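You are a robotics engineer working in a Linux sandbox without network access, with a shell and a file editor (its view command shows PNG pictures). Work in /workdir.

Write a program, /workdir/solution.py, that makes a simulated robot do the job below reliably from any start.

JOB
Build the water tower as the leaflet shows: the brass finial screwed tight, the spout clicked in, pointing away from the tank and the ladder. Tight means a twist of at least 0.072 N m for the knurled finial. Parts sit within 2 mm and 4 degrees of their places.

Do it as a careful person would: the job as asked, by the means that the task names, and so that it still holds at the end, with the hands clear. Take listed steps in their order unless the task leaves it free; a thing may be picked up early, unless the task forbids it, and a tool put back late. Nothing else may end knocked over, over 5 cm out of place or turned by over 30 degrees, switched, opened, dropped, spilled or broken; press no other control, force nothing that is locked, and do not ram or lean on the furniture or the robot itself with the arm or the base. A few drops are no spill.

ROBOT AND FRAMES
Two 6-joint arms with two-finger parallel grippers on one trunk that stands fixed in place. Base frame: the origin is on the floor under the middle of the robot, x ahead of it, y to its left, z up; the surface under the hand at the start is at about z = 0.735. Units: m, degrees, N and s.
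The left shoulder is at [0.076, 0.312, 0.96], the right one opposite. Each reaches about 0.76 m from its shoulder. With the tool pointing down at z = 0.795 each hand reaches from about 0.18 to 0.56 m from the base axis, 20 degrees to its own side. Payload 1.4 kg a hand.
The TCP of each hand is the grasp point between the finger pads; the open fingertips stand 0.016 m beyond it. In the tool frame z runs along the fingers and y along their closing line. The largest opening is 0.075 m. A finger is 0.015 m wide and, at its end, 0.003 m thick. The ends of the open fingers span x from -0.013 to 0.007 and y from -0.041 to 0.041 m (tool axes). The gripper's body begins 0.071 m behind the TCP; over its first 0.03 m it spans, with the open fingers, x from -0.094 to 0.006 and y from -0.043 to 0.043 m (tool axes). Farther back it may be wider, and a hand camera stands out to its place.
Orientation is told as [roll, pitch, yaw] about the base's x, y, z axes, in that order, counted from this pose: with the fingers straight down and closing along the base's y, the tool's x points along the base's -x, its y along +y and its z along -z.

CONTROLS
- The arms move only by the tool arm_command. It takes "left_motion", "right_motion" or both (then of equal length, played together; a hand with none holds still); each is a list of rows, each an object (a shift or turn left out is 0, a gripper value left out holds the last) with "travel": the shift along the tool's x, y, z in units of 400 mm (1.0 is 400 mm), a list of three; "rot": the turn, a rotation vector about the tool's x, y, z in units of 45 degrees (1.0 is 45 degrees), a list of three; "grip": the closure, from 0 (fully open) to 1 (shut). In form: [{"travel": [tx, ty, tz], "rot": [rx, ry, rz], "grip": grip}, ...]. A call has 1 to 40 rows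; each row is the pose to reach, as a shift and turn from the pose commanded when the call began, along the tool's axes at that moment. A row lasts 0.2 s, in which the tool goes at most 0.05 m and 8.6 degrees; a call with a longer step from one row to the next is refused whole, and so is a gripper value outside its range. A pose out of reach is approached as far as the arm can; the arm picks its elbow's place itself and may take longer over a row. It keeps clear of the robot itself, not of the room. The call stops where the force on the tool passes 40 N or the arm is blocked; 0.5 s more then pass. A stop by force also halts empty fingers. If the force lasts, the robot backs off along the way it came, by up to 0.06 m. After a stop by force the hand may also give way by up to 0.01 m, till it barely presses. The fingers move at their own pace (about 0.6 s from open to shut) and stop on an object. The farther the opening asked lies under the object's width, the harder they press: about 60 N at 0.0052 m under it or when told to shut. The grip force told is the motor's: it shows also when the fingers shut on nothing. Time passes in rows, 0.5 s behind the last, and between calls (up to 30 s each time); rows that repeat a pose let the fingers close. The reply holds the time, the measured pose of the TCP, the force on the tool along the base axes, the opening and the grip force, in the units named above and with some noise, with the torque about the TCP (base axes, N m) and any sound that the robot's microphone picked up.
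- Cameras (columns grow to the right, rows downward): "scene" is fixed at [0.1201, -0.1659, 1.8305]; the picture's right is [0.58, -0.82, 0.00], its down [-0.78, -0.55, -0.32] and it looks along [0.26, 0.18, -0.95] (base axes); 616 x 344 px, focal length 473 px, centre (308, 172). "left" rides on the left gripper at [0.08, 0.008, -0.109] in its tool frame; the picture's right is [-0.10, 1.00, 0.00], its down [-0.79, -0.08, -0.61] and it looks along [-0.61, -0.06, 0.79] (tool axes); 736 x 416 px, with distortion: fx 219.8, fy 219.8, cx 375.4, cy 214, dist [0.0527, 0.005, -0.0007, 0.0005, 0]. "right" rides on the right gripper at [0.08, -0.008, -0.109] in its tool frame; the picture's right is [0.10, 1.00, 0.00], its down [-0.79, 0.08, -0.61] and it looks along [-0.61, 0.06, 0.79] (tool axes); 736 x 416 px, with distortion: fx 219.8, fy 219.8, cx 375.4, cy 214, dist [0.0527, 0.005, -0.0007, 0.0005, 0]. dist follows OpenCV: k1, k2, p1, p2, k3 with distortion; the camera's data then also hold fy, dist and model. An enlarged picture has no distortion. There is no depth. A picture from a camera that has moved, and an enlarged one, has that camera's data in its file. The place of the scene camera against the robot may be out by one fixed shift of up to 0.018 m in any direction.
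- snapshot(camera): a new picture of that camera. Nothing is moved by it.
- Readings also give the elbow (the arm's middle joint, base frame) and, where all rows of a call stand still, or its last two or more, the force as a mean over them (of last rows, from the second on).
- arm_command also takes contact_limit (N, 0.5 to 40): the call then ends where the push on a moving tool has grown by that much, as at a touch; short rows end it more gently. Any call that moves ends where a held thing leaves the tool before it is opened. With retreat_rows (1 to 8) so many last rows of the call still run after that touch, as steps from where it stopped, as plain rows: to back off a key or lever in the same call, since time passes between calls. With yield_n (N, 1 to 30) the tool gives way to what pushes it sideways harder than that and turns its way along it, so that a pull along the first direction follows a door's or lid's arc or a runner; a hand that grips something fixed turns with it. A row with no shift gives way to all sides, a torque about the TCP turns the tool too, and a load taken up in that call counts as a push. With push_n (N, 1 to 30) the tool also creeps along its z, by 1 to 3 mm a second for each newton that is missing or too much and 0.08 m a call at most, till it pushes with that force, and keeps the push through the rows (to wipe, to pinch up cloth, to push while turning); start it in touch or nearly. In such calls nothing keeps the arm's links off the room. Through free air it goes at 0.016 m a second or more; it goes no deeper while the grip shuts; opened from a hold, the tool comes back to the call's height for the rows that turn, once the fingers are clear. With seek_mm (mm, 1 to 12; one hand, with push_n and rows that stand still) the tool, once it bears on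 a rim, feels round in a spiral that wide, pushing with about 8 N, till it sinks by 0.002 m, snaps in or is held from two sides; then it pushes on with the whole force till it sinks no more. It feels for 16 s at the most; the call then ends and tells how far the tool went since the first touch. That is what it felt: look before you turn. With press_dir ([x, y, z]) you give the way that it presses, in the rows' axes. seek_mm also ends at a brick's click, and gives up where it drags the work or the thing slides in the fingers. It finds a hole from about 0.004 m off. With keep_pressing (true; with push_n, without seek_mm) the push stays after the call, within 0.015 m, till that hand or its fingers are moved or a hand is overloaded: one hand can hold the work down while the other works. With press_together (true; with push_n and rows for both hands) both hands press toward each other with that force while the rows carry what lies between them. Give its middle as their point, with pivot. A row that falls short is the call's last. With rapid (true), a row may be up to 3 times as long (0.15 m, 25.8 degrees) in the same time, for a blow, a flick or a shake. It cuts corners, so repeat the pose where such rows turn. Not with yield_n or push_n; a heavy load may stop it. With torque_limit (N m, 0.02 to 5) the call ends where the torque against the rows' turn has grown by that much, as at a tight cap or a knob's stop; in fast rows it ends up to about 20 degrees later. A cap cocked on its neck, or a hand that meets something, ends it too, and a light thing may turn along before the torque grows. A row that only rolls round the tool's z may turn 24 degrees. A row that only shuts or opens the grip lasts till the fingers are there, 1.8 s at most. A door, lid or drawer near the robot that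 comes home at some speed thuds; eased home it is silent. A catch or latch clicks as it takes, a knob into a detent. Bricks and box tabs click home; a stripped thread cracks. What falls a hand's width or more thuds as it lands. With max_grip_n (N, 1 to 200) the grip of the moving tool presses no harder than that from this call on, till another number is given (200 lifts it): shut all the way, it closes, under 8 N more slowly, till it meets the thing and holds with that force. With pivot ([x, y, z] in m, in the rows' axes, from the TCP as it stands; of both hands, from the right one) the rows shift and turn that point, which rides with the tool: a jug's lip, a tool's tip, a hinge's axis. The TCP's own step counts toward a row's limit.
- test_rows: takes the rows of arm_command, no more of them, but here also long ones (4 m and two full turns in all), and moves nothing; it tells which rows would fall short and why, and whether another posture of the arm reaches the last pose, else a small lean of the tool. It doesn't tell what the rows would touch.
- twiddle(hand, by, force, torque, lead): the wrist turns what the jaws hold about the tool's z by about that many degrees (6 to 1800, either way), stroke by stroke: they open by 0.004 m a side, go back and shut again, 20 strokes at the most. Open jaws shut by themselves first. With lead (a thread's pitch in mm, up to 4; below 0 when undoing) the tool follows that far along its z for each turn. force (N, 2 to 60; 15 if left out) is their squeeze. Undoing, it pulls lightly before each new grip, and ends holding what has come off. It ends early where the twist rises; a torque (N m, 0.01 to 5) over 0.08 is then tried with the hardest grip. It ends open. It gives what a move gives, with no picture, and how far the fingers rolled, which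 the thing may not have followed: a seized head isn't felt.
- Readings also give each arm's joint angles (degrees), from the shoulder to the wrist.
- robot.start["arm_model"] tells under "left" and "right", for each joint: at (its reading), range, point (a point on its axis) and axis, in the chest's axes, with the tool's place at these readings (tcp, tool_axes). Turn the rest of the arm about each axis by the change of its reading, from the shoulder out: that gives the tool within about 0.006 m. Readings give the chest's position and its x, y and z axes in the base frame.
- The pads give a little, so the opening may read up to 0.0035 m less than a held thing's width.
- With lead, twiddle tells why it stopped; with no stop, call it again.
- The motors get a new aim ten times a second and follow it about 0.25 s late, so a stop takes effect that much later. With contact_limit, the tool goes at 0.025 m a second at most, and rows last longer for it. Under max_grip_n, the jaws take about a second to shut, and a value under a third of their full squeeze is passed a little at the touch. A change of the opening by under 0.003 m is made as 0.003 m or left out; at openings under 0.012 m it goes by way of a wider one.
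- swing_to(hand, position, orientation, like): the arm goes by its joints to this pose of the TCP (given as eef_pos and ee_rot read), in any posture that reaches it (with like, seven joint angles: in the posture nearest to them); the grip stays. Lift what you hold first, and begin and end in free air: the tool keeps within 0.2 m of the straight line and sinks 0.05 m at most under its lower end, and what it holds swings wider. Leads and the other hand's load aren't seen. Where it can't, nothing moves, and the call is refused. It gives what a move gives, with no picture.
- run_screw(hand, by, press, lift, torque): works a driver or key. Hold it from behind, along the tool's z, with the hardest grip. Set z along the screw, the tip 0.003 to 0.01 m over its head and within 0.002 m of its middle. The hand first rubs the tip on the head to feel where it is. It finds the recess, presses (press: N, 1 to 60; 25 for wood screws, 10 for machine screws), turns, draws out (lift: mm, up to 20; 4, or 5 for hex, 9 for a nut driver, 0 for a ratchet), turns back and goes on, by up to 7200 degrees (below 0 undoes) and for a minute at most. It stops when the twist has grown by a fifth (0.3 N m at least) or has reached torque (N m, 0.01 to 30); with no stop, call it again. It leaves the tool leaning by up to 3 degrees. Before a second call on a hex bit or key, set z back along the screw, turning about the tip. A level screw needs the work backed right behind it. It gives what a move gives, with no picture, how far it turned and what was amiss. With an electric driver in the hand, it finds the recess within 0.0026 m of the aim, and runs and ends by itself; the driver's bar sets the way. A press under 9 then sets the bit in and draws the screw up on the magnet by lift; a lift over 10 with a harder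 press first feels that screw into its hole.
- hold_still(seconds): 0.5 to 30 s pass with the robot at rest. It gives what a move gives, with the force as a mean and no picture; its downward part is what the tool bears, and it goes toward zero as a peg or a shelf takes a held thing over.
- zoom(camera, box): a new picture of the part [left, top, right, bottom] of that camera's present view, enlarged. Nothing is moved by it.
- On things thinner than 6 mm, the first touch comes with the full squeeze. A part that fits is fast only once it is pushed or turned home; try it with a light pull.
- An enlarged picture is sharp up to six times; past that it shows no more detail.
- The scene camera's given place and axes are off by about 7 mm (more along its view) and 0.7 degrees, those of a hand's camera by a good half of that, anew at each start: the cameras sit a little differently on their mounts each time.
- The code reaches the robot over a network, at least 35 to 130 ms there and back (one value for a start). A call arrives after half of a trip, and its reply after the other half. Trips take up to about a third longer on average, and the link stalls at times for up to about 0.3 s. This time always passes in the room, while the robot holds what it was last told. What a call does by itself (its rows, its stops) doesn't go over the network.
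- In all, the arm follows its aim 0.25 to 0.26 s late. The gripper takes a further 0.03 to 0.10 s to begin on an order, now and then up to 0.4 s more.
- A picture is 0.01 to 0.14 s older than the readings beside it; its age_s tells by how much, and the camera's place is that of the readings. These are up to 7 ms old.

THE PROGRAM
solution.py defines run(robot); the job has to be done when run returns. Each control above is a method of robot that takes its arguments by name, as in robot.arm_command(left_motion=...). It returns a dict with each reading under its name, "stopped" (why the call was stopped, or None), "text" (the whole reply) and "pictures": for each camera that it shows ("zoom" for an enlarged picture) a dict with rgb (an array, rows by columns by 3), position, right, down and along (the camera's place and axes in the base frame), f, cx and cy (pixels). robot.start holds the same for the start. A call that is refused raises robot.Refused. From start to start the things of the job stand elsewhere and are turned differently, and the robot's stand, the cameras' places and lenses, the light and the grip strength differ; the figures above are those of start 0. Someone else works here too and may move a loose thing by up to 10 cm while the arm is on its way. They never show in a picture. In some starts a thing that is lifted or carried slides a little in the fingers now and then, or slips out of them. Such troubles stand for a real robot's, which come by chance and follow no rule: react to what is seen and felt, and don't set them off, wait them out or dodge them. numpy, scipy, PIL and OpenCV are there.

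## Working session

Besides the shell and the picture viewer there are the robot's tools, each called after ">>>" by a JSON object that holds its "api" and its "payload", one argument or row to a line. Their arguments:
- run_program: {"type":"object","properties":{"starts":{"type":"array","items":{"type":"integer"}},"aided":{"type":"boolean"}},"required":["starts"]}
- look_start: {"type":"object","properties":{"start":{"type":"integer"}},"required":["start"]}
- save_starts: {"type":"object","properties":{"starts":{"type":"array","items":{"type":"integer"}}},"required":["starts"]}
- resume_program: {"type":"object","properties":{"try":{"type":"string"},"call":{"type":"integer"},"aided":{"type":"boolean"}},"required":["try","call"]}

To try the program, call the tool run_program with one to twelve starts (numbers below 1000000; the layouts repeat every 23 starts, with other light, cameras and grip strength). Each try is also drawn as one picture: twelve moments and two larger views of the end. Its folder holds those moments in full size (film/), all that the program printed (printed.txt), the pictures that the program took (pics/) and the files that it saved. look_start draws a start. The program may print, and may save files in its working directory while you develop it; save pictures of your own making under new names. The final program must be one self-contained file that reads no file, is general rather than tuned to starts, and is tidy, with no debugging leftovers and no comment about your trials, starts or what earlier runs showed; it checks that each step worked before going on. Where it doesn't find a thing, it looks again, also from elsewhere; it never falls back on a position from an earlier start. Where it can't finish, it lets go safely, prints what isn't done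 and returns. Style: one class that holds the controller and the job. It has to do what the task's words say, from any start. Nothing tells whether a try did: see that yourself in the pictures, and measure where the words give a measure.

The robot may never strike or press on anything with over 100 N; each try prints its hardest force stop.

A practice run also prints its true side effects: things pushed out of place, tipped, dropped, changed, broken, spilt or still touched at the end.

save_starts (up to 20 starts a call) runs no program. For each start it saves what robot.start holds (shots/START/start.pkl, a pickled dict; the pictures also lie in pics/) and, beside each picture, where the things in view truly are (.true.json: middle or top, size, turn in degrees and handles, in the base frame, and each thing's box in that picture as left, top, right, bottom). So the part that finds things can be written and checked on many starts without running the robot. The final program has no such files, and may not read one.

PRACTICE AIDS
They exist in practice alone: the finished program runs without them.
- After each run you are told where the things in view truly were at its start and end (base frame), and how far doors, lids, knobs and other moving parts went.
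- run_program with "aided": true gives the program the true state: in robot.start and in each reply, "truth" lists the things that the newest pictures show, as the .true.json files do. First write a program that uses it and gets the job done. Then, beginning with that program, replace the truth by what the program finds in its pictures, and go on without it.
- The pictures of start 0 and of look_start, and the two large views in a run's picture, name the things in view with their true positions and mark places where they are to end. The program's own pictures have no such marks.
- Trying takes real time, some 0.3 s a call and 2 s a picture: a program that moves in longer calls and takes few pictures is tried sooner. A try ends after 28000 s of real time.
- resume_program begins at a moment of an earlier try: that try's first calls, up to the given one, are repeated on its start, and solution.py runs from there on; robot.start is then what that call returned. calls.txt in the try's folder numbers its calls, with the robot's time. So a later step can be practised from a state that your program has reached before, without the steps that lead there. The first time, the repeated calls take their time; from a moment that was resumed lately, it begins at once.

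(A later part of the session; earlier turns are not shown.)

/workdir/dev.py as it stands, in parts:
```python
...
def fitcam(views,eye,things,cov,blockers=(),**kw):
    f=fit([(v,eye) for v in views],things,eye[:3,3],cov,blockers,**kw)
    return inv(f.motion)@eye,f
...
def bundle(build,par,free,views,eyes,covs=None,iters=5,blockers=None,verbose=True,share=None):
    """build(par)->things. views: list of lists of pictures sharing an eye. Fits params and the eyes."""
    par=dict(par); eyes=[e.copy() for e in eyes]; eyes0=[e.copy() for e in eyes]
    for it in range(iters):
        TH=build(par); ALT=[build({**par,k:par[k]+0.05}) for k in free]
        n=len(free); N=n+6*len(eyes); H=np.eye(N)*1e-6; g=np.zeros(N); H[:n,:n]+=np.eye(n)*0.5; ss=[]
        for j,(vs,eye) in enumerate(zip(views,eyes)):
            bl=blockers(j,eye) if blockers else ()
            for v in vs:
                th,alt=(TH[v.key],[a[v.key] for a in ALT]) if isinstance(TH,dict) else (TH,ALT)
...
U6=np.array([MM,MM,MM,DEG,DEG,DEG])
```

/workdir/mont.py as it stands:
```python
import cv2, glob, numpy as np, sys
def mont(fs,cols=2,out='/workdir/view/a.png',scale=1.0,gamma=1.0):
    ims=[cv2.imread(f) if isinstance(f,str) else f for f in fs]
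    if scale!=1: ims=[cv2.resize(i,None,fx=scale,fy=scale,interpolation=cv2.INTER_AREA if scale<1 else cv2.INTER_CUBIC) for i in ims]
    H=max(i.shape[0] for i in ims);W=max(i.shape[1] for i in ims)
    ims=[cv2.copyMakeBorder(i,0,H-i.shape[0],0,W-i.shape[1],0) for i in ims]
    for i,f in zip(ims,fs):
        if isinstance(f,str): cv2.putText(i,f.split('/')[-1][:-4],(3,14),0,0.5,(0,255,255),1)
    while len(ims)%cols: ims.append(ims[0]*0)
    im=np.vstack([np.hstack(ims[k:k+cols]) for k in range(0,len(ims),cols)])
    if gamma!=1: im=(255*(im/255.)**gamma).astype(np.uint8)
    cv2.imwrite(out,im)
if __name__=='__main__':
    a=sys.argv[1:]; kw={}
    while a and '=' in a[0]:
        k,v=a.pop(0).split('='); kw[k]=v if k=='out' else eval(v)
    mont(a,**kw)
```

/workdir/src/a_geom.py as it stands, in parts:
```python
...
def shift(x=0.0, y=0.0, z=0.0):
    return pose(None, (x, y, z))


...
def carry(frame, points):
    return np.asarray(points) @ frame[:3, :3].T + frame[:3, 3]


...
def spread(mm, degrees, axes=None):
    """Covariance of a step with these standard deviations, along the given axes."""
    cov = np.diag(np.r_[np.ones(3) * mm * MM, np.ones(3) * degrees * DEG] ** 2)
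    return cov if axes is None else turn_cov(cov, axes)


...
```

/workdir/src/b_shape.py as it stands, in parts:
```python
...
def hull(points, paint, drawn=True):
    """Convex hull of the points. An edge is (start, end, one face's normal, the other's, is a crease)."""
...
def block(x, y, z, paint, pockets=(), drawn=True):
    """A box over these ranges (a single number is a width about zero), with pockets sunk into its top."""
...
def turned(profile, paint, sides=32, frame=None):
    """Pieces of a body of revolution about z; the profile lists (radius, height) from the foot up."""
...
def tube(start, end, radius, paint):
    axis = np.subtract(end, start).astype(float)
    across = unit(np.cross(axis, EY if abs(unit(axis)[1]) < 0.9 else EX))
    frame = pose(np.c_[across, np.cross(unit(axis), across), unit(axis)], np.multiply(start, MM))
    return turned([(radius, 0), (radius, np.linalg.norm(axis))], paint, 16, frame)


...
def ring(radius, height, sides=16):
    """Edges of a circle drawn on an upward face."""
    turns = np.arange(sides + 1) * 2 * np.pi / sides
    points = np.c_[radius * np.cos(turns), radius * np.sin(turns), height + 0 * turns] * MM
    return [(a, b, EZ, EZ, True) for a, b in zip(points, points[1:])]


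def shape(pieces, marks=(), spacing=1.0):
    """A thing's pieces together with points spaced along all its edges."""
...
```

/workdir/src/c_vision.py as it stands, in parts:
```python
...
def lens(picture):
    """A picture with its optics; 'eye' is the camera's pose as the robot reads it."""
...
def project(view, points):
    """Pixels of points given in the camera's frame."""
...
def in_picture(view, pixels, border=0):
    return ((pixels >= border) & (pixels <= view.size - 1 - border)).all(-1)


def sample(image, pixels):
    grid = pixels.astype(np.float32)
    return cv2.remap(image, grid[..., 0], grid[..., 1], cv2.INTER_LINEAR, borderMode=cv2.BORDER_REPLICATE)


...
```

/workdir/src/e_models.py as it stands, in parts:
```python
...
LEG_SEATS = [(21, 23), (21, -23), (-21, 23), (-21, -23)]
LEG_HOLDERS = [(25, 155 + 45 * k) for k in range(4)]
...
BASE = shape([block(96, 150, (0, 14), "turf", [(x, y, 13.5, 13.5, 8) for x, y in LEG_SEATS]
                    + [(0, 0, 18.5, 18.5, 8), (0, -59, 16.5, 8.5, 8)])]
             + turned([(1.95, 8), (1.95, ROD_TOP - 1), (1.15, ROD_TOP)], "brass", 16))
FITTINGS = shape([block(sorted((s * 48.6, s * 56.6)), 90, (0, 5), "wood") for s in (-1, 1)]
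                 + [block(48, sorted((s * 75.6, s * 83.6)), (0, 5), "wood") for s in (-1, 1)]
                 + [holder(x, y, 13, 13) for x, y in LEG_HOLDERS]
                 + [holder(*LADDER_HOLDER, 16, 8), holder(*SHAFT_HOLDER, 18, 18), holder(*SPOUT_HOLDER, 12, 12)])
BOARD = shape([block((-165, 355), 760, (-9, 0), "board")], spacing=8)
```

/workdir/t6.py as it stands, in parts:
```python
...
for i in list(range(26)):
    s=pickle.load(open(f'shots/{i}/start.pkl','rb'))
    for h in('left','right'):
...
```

View /workdir/view/a.png

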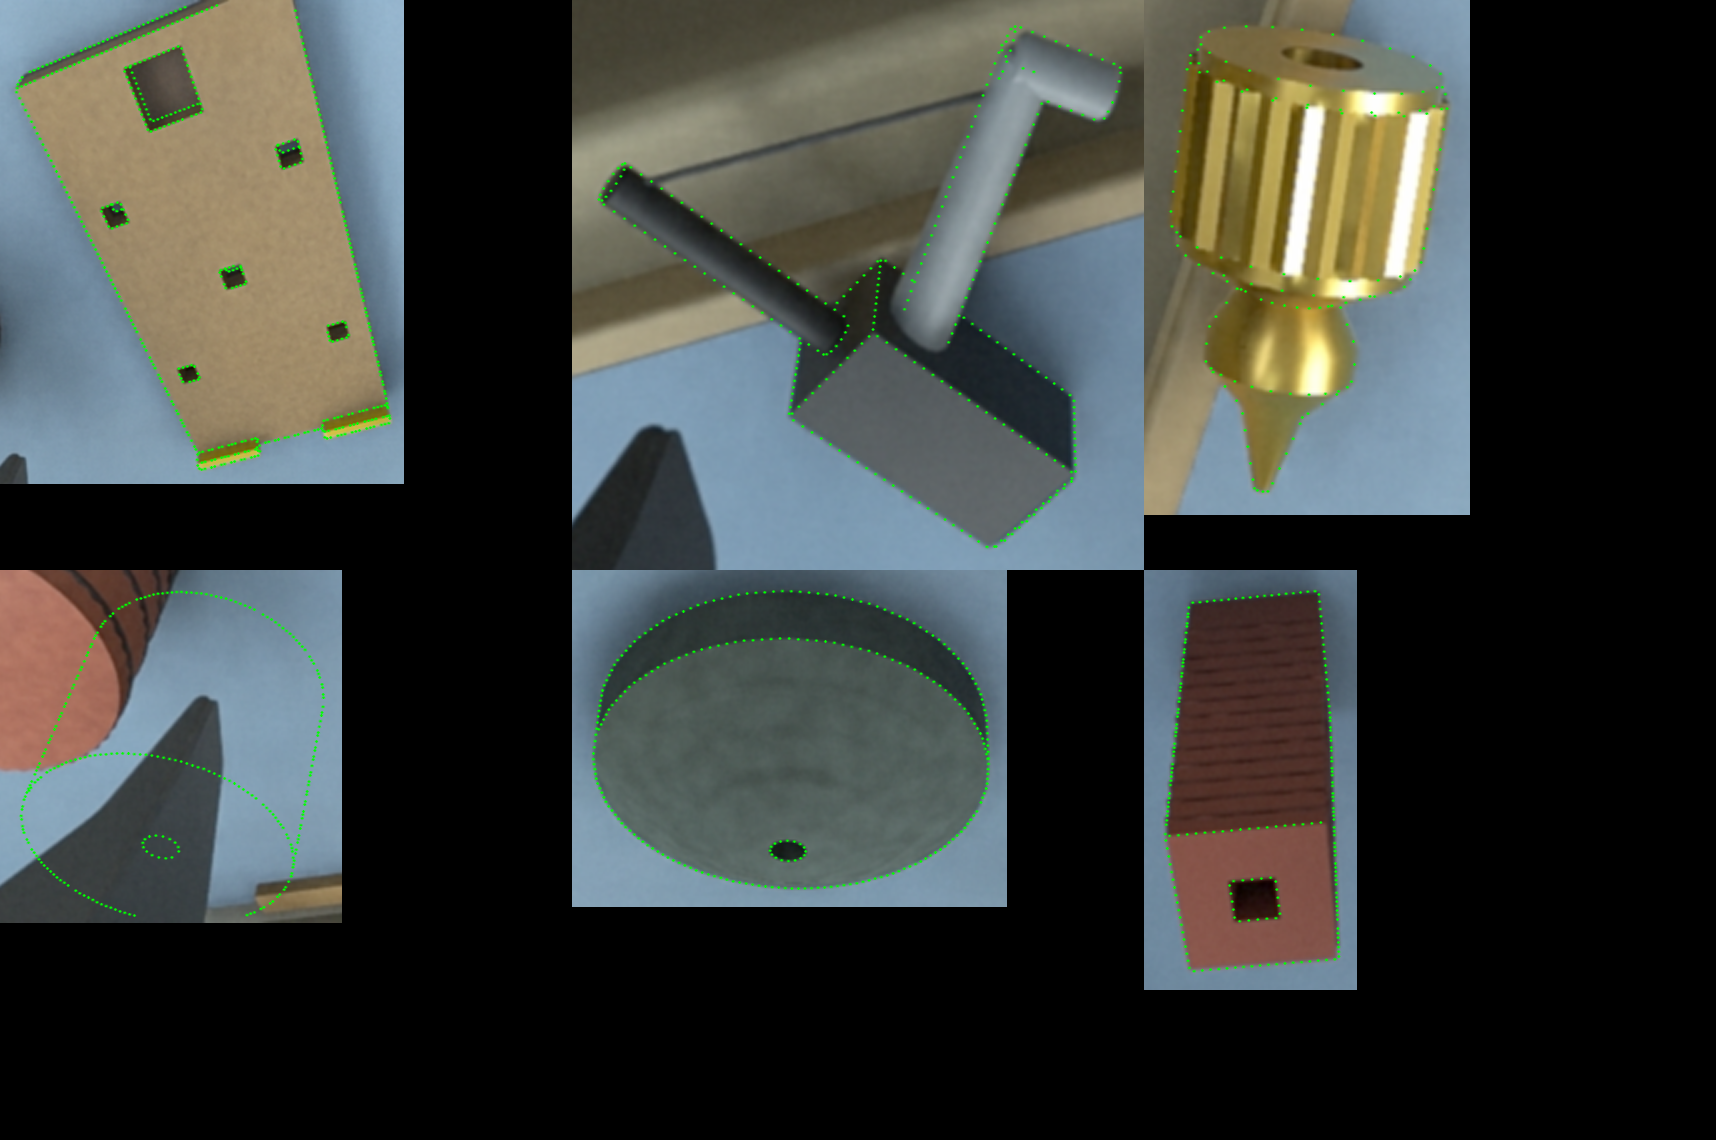

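```bash
cd /workdir; cat >> src/e_models.py <<'E'
LEAFLET = shape([hull([(x, y, z) for y in (-211, 211) for x, z in ((154, 0), (350, 0), (350, 266), (344, 266))], "paper")],
                spacing=8)


def chamfered(wx, wy, top, paint):
    corners = list(itertools.product((-1, 1), repeat=2))
    return hull([(a * (wx / 2 - 0.7), b * (wy / 2 - 0.7), 0) for a, b in corners]
                + [(a * wx / 2, b * wy / 2, z) for a, b in corners for z in (0.7, top)], paint)


SHAPES = {
    "shaft": shape([block(18, 18, (0, 62), "red", [(0, 0, 5.4, 5.4, 0)])]),
    "leg": shape([block(13, 13, (0, 12), "grey"), block(8.4, 8.4, (12, 62), "brown")]
                 + turned([(1.9, 62), (1.9, 65.7), (0.8, 68)], "brown", 12)),
    "deck": shape([block(58, 106, (0, 9), "tan", [(x, y, 5, 5, 0) for x, y in LEG_SEATS]
                         + [(0, 0, 5.4, 5.4, 0), (0, 43, 12.5, 12.5, 3)])]
                  + [block(sorted((s * 10, s * 29)), (-53, -50.5), (9, 14), "yellow") for s in (-1, 1)]),
    "tank": shape(turned([(27, 0), (27, 50)], "red"), ring(2.7, 50)),
    "roof": shape(turned([(29.5, 0), (29.5, 8), (4, 20)], "green"), ring(2.7, 20)),
    "finial": shape(turned([(7, 0), (7.45, 1), (7.45, 10), (7, 11), (2.9, 13.1), (4.5, 16), (4.5, 17.7), (1.95, 20.2),
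                            (0.45, 25.1)], "brass", 20), spacing=0.6),
    "ladder": shape([block(16, 8, (0, 12), "grey")]
                    + [block(sorted((s * 5.4, s * 7)), 3, (12, 92), "white") for s in (-1, 1)]),
    "spout": shape([chamfered(12, 12, 24, "black")] + tube((0, 0, 24), (0, 0, 47), 1.95, "black")
                   + tube((0, 4, 17.8), (0, 32, 28.8), 2.35, "white") + tube((0, 31, 30.3), (0, 34, 21.8), 2.35, "white"),
                   spacing=0.7),
}
E
cat >> dev.py <<'E'
NAMES={'boarded pipe shaft':'shaft','timber leg':'leg','plank deck':'deck','stave tank':'tank','conical roof':'roof','ladder':'ladder','knurled finial':'finial','filler spout':'spout'}
def truth_of(i):
    t={}
    for c in ('scene','left','right'):
        for th in json.load(open(f'/workdir/shots/{i}/pics/000_{c}.true.json'))['things']:
            if th['name'] in NAMES: t[(NAMES[th['name']],tuple(th['centre']))]=th
    lad=[c for (n,c) in t if n=='ladder'][0]
    O=np.array([lad[0]+0.055,lad[1]-0.3,0.744])
    return O,[(n,np.array(c)-O,th['yaw'],th['tilt']) for (n,c),th in t.items()]
E
cat > t10.py <<'E'
from dev import *
import collections
W=[(BASE,np.eye(4)),(FITTINGS,np.eye(4)),(BOARD,np.eye(4))]
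col=collections.defaultdict(list); EYES={}
for i in range(26):
    s=pickle.load(open(f'shots/{i}/start.pkl','rb')); O,T=truth_of(i)
    legs=[(SHAPES['leg'],shift(x*MM,y*MM)) for x,y in LEG_HOLDERS]+[(SHAPES['ladder'],shift(-0.055,0.3))]
    for c in('scene','right','left'):
        v=lens(s['pictures'][c]); e0=shift(*-O)@v.eye
        e,f=fitcam([v],e0,W+legs,spread(12,0.7) if c=='scene' else spread(12,3),[(LEAFLET,np.eye(4),0.0)])
        EYES[i,c]=e,f.share
        if c=='scene': print(i,round(f.share,2),gap(e0,e)/U6,end=' ')
        if f.share<0.5: continue
        px=lambda P:project(v,carry(inv(e),np.array(P)))
        g=np.array([(x,y,0) for x in np.arange(-0.15,0.14,0.02) for y in np.arange(-0.36,0.37,0.02)]); u=px(g); u=u[in_picture(v,u,3)]
        C=sample(v.image,u[None])[0]; C=C[(C[:,2]>1.15*C[:,0])]; bl=np.median(C,0); col['board'].append(bl)
        if c=='scene': print(bl.round(0))
        def put(n,P):
            u=px([P])
            if in_picture(v,u,3)[0]: col[n].append(sample(v.image,u[None])[0,0]/bl)
        put('table',(-0.05,0.42,-0.009)); put('table',(0.0,-0.42,-0.009)); put('turf',(0,0.05,0.014))
        for n,p,yaw,tl in T:
            d=rot([0,0,yaw*DEG])
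            if n=='deck': put('tan',p+d@[0.012,0.008,0.002])
            if n=='tank': put('redtop',p+[0.012,0,0.025])
            if n=='shaft': put('shaft',p)
            if n=='roof': put('green',p+[0.014,0,0.003])
            if n=='finial': put('brass',p)
            if n=='spout': put('black',p+d@[0.0155,0.010,0.003])
pickle.dump(EYES,open('eyes0.pkl','wb'))
print({c:[round(EYES[i,c][1],1) for i in range(26)] for c in('left','right')})
for n,c in col.items():
    c=np.log(np.array(c)+1e-3); f=np.c_[c[:,0]-c[:,1],c[:,2]-c[:,1],c[:,1]]
    print(n,len(c),'a',np.percentile(f[:,0],[5,20,50,80,95]).round(2),'b',np.percentile(f[:,1],[5,20,50,80,95]).round(2),'L',np.percentile(f[:,2],[5,20,50,80,95]).round(2))
E
python3 t10.py; ls -l --time-style=full-iso runs/006_start0/pics | awk '{print $7,$9}' | sed -n '2p;10p;100p;200p;300p;370p'
```

```text
0 0.55 [-10.173 -12.055   8.189   0.599  -0.255   0.316] [123. 156. 179.]
1 0.7 [-14.156  -0.167   3.344   0.053  -0.382   0.045] [ 98. 122. 143.]
2 0.76 [-7.442 11.695 17.292  0.248 -0.855 -0.103] [108. 138. 158.]
3 0.69 [-15.851 -13.054  13.335  -0.291  -0.885  -0.093] [119. 151. 177.]
4 0.54 [ 4.716  3.113 10.845  0.731 -0.431 -0.255] [117. 143. 171.]
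5 0.69 [-10.423  10.78    1.532   0.559  -0.217   0.512] [108. 138. 164.]
6 0.69 [ -1.724 -20.232  12.091  -0.318  -0.83   -0.117] [118. 149. 172.]
7 0.5 [-3.341 -2.425 15.167  0.093  0.347 -0.093] 8 0.69 [-12.154   4.166  15.672  -0.386  -0.244  -0.378] [112. 144. 171.]
9 0.74 [-11.73    1.052   4.065   0.41    0.41    0.918] [128. 161. 195.]
10 0.6 [-19.165 -11.763   4.527   0.662  -0.217   0.038] [ 94. 119. 146.]
11 0.53 [  4.973 -13.253  -1.198  -0.356  -0.194   0.334] [136. 174. 207.]
12 0.35 [ 1.226  8.207 23.186  0.669  0.054  0.441] 13 0.76 [-20.3     1.648  -4.266   0.077   0.591  -0.091] [104. 129. 145.]
14 0.52 [-5.008  0.254 17.318  0.408 -0.469 -0.404] [116. 149. 172.]
15 0.72 [-8.174  7.164 14.584  0.845  0.225  0.334] [102. 131. 157.]
16 0.51 [-26.488  -8.758  19.122   0.717  -0.112   0.581] [ 95. 124. 152.]
17 0.53 [-17.381 -21.638   0.688   0.017  -0.427  -0.55 ] [110. 142. 171.]
18 0.73 [-8.955  0.705  8.264 -0.27  -0.295 -0.342] [142. 174. 201.]
19 0.69 [ 6.54  -4.119  5.023 -0.117 -0.487 -0.323] [107. 132. 150.]
20 0.45 [-21.967   4.583  18.222   0.263  -0.438   0.313] 21 0.71 [-5.213  4.05   0.11   0.131 -0.705  0.409] [ 98. 129. 153.]
22 0.71 [ 3.335 -7.951  0.337 -0.368  0.533 -0.593] [ 99. 115. 131.]
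23 0.5 [  2.327 -13.773   8.097   0.044  -0.06    0.503] 24 0.77 [-21.148  -0.376   1.677  -0.235   0.162  -0.312] [109. 135. 152.]
25 0.62 [-7.194 -7.522  4.257  0.206  0.326 -1.175] [115. 145. 176.]
{'left': [0.6, 0.6, 0.5, 0.6, 0.6, 0.7, 0.6, 0.7, 0.6, 0.6, 0.6, 0.7, 0.6, 0.7, 0.6, 0.6, 0.7, 0.7, 0.6, 0.6, 0.7, 0.6, 0.7, 0.7, 0.5, 0.6], 'right': [0.7, 0.6, 0.4, 0.8, 0.7, 0.5, 0.7, 0.7, 0.7, 0.7, 0.6, 0.6, 0.6, 0.7, 0.6, 0.5, 0.7, 0.7, 0.7, 0.7, 0.6, 0.7, 0.5, 0.7, 0.4, 0.7]}
board 70 a [-0.28 -0.26 -0.24 -0.21 -0.18] b [0.12 0.14 0.16 0.18 0.2 ] L [4.74 4.87 4.97 5.08 5.15]
table 110 a [0.19 0.27 0.29 0.3  0.32] b [-0.43 -0.4  -0.39 -0.37 -0.17] L [-0.99  0.05  0.12  0.21  0.28]
turf 70 a [0.16 0.19 0.2  0.21 0.22] b [-0.35 -0.35 -0.33 -0.32 -0.14] L [-1.12 -0.35 -0.3  -0.24 -0.19]
shaft 66 a [0.41 0.84 0.89 0.94 0.97] b [-0.45 -0.4  -0.37 -0.32 -0.23] L [-1.57 -1.47 -1.3  -1.15 -0.69]
tan 54 a [0.38 0.4  0.42 0.42 0.43] b [-0.55 -0.53 -0.51 -0.5  -0.48] L [-0.28 -0.21 -0.16 -0.11  0.04]
redtop 59 a [0.19 0.55 0.76 0.79 0.81] b [-0.39 -0.38 -0.36 -0.32 -0.18] L [-1.39 -0.55 -0.47 -0.4  -0.32]
green 64 a [0.02 0.03 0.05 0.07 0.27] b [-0.23 -0.21 -0.19 -0.18 -0.16] L [-1.21 -0.51 -0.41 -0.32 -0.21]
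brass 55 a [0.19 0.26 0.32 0.37 0.41] b [-1.01 -0.9  -0.64 -0.41 -0.25] L [-1.06 -0.64 -0.24  0.03  0.21]
black 68 a [0.13 0.16 0.17 0.2  0.24] b [-0.2  -0.16 -0.14 -0.11 -0.09] L [-1.25 -1.16 -0.98 -0.82 -0.68]
00:00:00.000000000 000_left.json
00:00:00.000000000 006_zoom.json
00:00:00.000000000 085_right.json
00:00:00.000000000 177_zoom.json
00:00:00.000000000 289_left.json
```

```bash
cd /workdir; ls; wc -l src/*.py; cat src/00_head.py src/a_geom.py src/b_shape.py
```

```text
__pycache__
cal0.pkl
cal1.pkl
dev.py
eyes0.pkl
lib0.py
mont.py
pics
runs
shots
solution.py
src
start0
t1.py
t10.py
t2.py
t3.py
t4.py
t5.py
t6.py
t7.py
t8.py
t9.py
view
    9 src/00_head.py
   93 src/a_geom.py
  132 src/b_shape.py
  180 src/c_vision.py
  126 src/d_arm.py
   62 src/e_models.py
  602 total
"""Builds the water tower kit with two arms, steering every step by fitting part models to camera pictures."""

import itertools
from types import SimpleNamespace

import cv2
import numpy as np
from scipy.spatial import ConvexHull
from scipy.spatial.transform import Rotation
# ---------------------------------------------------------------- rigid motions

MM = 0.001
DEG = np.pi / 180
EX, EY, EZ = np.eye(3)
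DOWN = np.diag([-1.0, 1.0, -1.0])


def rot(vector):
    """Rotation matrix of a rotation vector."""
    return cv2.Rodrigues(np.asarray(vector, float).reshape(3))[0]


def rotvec(matrix):
    """Rotation vector of a rotation matrix."""
    return Rotation.from_matrix(matrix).as_rotvec()


def pose(rotation=None, position=(0, 0, 0)):
    out = np.eye(4)
    if rotation is not None:
        out[:3, :3] = rotation
    out[:3, 3] = position
    return out


def shift(x=0.0, y=0.0, z=0.0):
    return pose(None, (x, y, z))


def spin(axis, degrees):
    return pose(rot(np.asarray(axis) * degrees * DEG))


def inv(frame):
    return pose(frame[:3, :3].T, -frame[:3, :3].T @ frame[:3, 3])


def carry(frame, points):
    return np.asarray(points) @ frame[:3, :3].T + frame[:3, 3]


def unit(vector):
    return vector / np.maximum(np.linalg.norm(vector, axis=-1, keepdims=True), 1e-12)


def square_up(matrix):
    u, _, v = np.linalg.svd(matrix)
    return u @ v


def nudge(frame, step):
    """The frame shifted by step[:3] and turned about its origin by step[3:], along its parent's axes."""
    return pose(rot(step[3:]) @ frame[:3, :3], frame[:3, 3] + step[:3])


def gap(frame, target):
    """The step that nudges the frame onto the target."""
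    return np.r_[target[:3, 3] - frame[:3, 3], rotvec(target[:3, :3] @ frame[:3, :3].T)]


def skew(v):
    return np.array([[0, -v[2], v[1]], [v[2], 0, -v[0]], [-v[1], v[0], 0]])


def spread(mm, degrees, axes=None):
    """Covariance of a step with these standard deviations, along the given axes."""
    cov = np.diag(np.r_[np.ones(3) * mm * MM, np.ones(3) * degrees * DEG] ** 2)
    return cov if axes is None else turn_cov(cov, axes)


def turn_cov(cov, rotation):
    both = np.kron(np.eye(2), rotation)
    return both @ cov @ both.T


def lever(arm):
    """Maps a step of a frame to the step of a point fixed to it at this distance."""
    out = np.eye(6)
    out[:3, 3:] = -skew(arm)
    return out


def wrap(degrees, period=360.0):
    return (degrees + period / 2) % period - period / 2


def heading(vector):
    return np.arctan2(vector[1], vector[0]) / DEG


def angle(a, b):
    return np.arccos(np.clip(unit(a) @ unit(b), -1, 1)) / DEG
# ---------------------------------------------------------------- shapes
# A piece is a convex solid (with optional convex pockets) and its edges. Sizes are given in millimetres.

def piece(planes, corners, edges, paint, pockets=()):
    corners = np.asarray(corners, float)
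    middle = (corners.min(0) + corners.max(0)) / 2
    return SimpleNamespace(planes=np.asarray(planes, float), corners=corners, edges=edges, paint=paint,
                           pockets=list(pockets), middle=middle,
                           radius=np.linalg.norm(corners - middle, axis=1).max())


def hull(points, paint, drawn=True):
    """Convex hull of the points. An edge is (start, end, one face's normal, the other's, is a crease)."""
    points = np.asarray(points, float) * MM
    solid = ConvexHull(points)
    edges = []
    for i, others in enumerate(solid.neighbors if drawn else []):
        for j in others[others > i]:
            one, other = solid.equations[i, :3], solid.equations[j, :3]
            if one @ other < 0.99999:
                a, b = np.intersect1d(solid.simplices[i], solid.simplices[j])
                edges.append((points[a], points[b], one, other, one @ other < 0.8))
    return piece(np.unique(solid.equations.round(8), axis=0), points[solid.vertices], edges, paint)


def block(x, y, z, paint, pockets=(), drawn=True):
    """A box over these ranges (a single number is a width about zero), with pockets sunk into its top."""
    spans = [(-s / 2, s / 2) if np.isscalar(s) else s for s in (x, y, z)]
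    out = hull(list(itertools.product(*spans)), paint, drawn)
    top = spans[2][1]
    for px, py, wx, wy, floor in pockets:
        ranges = (px - wx / 2, px + wx / 2), (py - wy / 2, py + wy / 2)
        out.pockets.append(block(*ranges, (floor - 0.3, top + 1), paint, drawn=False).planes)
        for a, b, one, other, _ in block(*ranges, (floor, top), paint).edges:
            if max(one[2], other[2]) > 0.5:
                out.edges.append((a, b, EZ, EZ, True))
            elif min(one[2], other[2]) < -0.5 and floor > spans[2][0] - 0.01:
                wall = -(one if abs(one[2]) < 0.5 else other)
                out.edges.append((a, b, wall, wall, True))
    return out


def turned(profile, paint, sides=32, frame=None):
    """Pieces of a body of revolution about z; the profile lists (radius, height) from the foot up."""
    profile = np.array([(0, profile[0][1]), *profile, (0, profile[-1][1])], float)
    turns = np.arange(sides + 1) * 2 * np.pi / sides
    rays = np.c_[np.cos(turns), np.sin(turns), 0 * turns] * 2 / (1 + np.cos(np.pi / sides))
    slopes = unit(np.diff(profile, axis=0)[:, ::-1] * (1, -1))
    faces = [unit(rays[:-1] + rays[1:]) * s[0] + EZ * s[1] for s in slopes]
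    rings = [rays * r + EZ * z for r, z in profile]
    pieces, edges = [], []
    for k in range(1, len(profile) - 1):
        crease = slopes[k - 1] @ slopes[k] < 0.8
        edges += [(rings[k][i] * MM, rings[k][i + 1] * MM, faces[k - 1][i], faces[k][i], crease) for i in range(sides)]
        if profile[k + 1, 1] != profile[k, 1]:
            edges += [(rings[k][i] * MM, rings[k + 1][i] * MM, faces[k][i - 1], faces[k][i], False) for i in range(sides)]
            pieces.append(hull(np.vstack([rings[k], rings[k + 1]]), paint, drawn=False))
    pieces[0].edges = edges
    return pieces if frame is None else [moved(p, frame) for p in pieces]


def tube(start, end, radius, paint):
    axis = np.subtract(end, start).astype(float)
    across = unit(np.cross(axis, EY if abs(unit(axis)[1]) < 0.9 else EX))
    frame = pose(np.c_[across, np.cross(unit(axis), across), unit(axis)], np.multiply(start, MM))
    return turned([(radius, 0), (radius, np.linalg.norm(axis))], paint, 16, frame)


def moved(part, frame):
    def planes(p):
        normals = p[:, :3] @ frame[:3, :3].T
        return np.c_[normals, p[:, 3] - normals @ frame[:3, 3]]
    edges = [(carry(frame, a), carry(frame, b), frame[:3, :3] @ m, frame[:3, :3] @ n, crease)
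             for a, b, m, n, crease in part.edges]
    return piece(planes(part.planes), carry(frame, part.corners), edges, part.paint, map(planes, part.pockets))


def ring(radius, height, sides=16):
    """Edges of a circle drawn on an upward face."""
    turns = np.arange(sides + 1) * 2 * np.pi / sides
    points = np.c_[radius * np.cos(turns), radius * np.sin(turns), height + 0 * turns] * MM
    return [(a, b, EZ, EZ, True) for a, b in zip(points, points[1:])]


def shape(pieces, marks=(), spacing=1.0):
    """A thing's pieces together with points spaced along all its edges."""
    rows, paints = [], []
    for edges, paint in [(p.edges, p.paint) for p in pieces] + [(marks, "any")]:
        for a, b, one, other, crease in edges:
            length = np.linalg.norm(b - a)
            count = max(1, min(int(length / (spacing * MM)), 90))
            along = (np.arange(count)[:, None] + 0.5) / count
            rest = np.r_[unit(b - a), one, other, crease, length / count]
            rows.append(np.c_[a + along * (b - a), np.tile(rest, (count, 1))])
            paints += [paint] * count
    rows = np.vstack(rows)
    corners = np.vstack([p.corners for p in pieces])
    return SimpleNamespace(pieces=pieces, points=rows[:, :3], tangents=rows[:, 3:6], one=rows[:, 6:9],
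                           other=rows[:, 9:12], crease=rows[:, 12] > 0, lengths=rows[:, 13],
                           paints=np.array(paints), corners=corners, middle=(corners.min(0) + corners.max(0)) / 2)


def span_inside(planes, eye, rays, shrink=0.0):
    """The stretch of each ray (0 at the eye, 1 at its end) that lies inside a convex solid."""
    start = planes[:, :3] @ eye + planes[:, 3] + shrink
    rate = rays @ planes[:, :3].T
    rate[np.abs(rate) < 1e-12] = 1e-12
    hits = -start / rate
    return np.where(rate < 0, hits, 0).max(1), np.minimum(np.where(rate > 0, hits, 1).min(1), 1)


def hidden(points, eye, things):
    """Which points are hidden from the eye by the things, each a (shape, pose, margin)."""
    out = np.zeros(len(points), bool)
    for body, frame, margin in things:
        back = inv(frame)
        origin = carry(back, eye)
        rays = carry(back, points) - origin
        squares = (rays ** 2).sum(1)
        for part in body.pieces:
            toward = part.middle - origin
            reach = np.clip(rays @ toward / squares, 0, 1)
            near = toward @ toward - 2 * reach * (rays @ toward) + reach ** 2 * squares
            near = np.flatnonzero(~out & (near < (part.radius + margin) ** 2))
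            if len(near):
                enter, leave = span_inside(part.planes, origin, rays[near], 0.06 * MM - margin)
                blocked = enter < leave
                for pocket in part.pockets:
                    first, last = span_inside(pocket, origin, rays[near], -0.1 * MM - margin)
                    blocked &= ~((first <= enter) & (last >= leave))
                out[near[blocked]] = True
    return out
```

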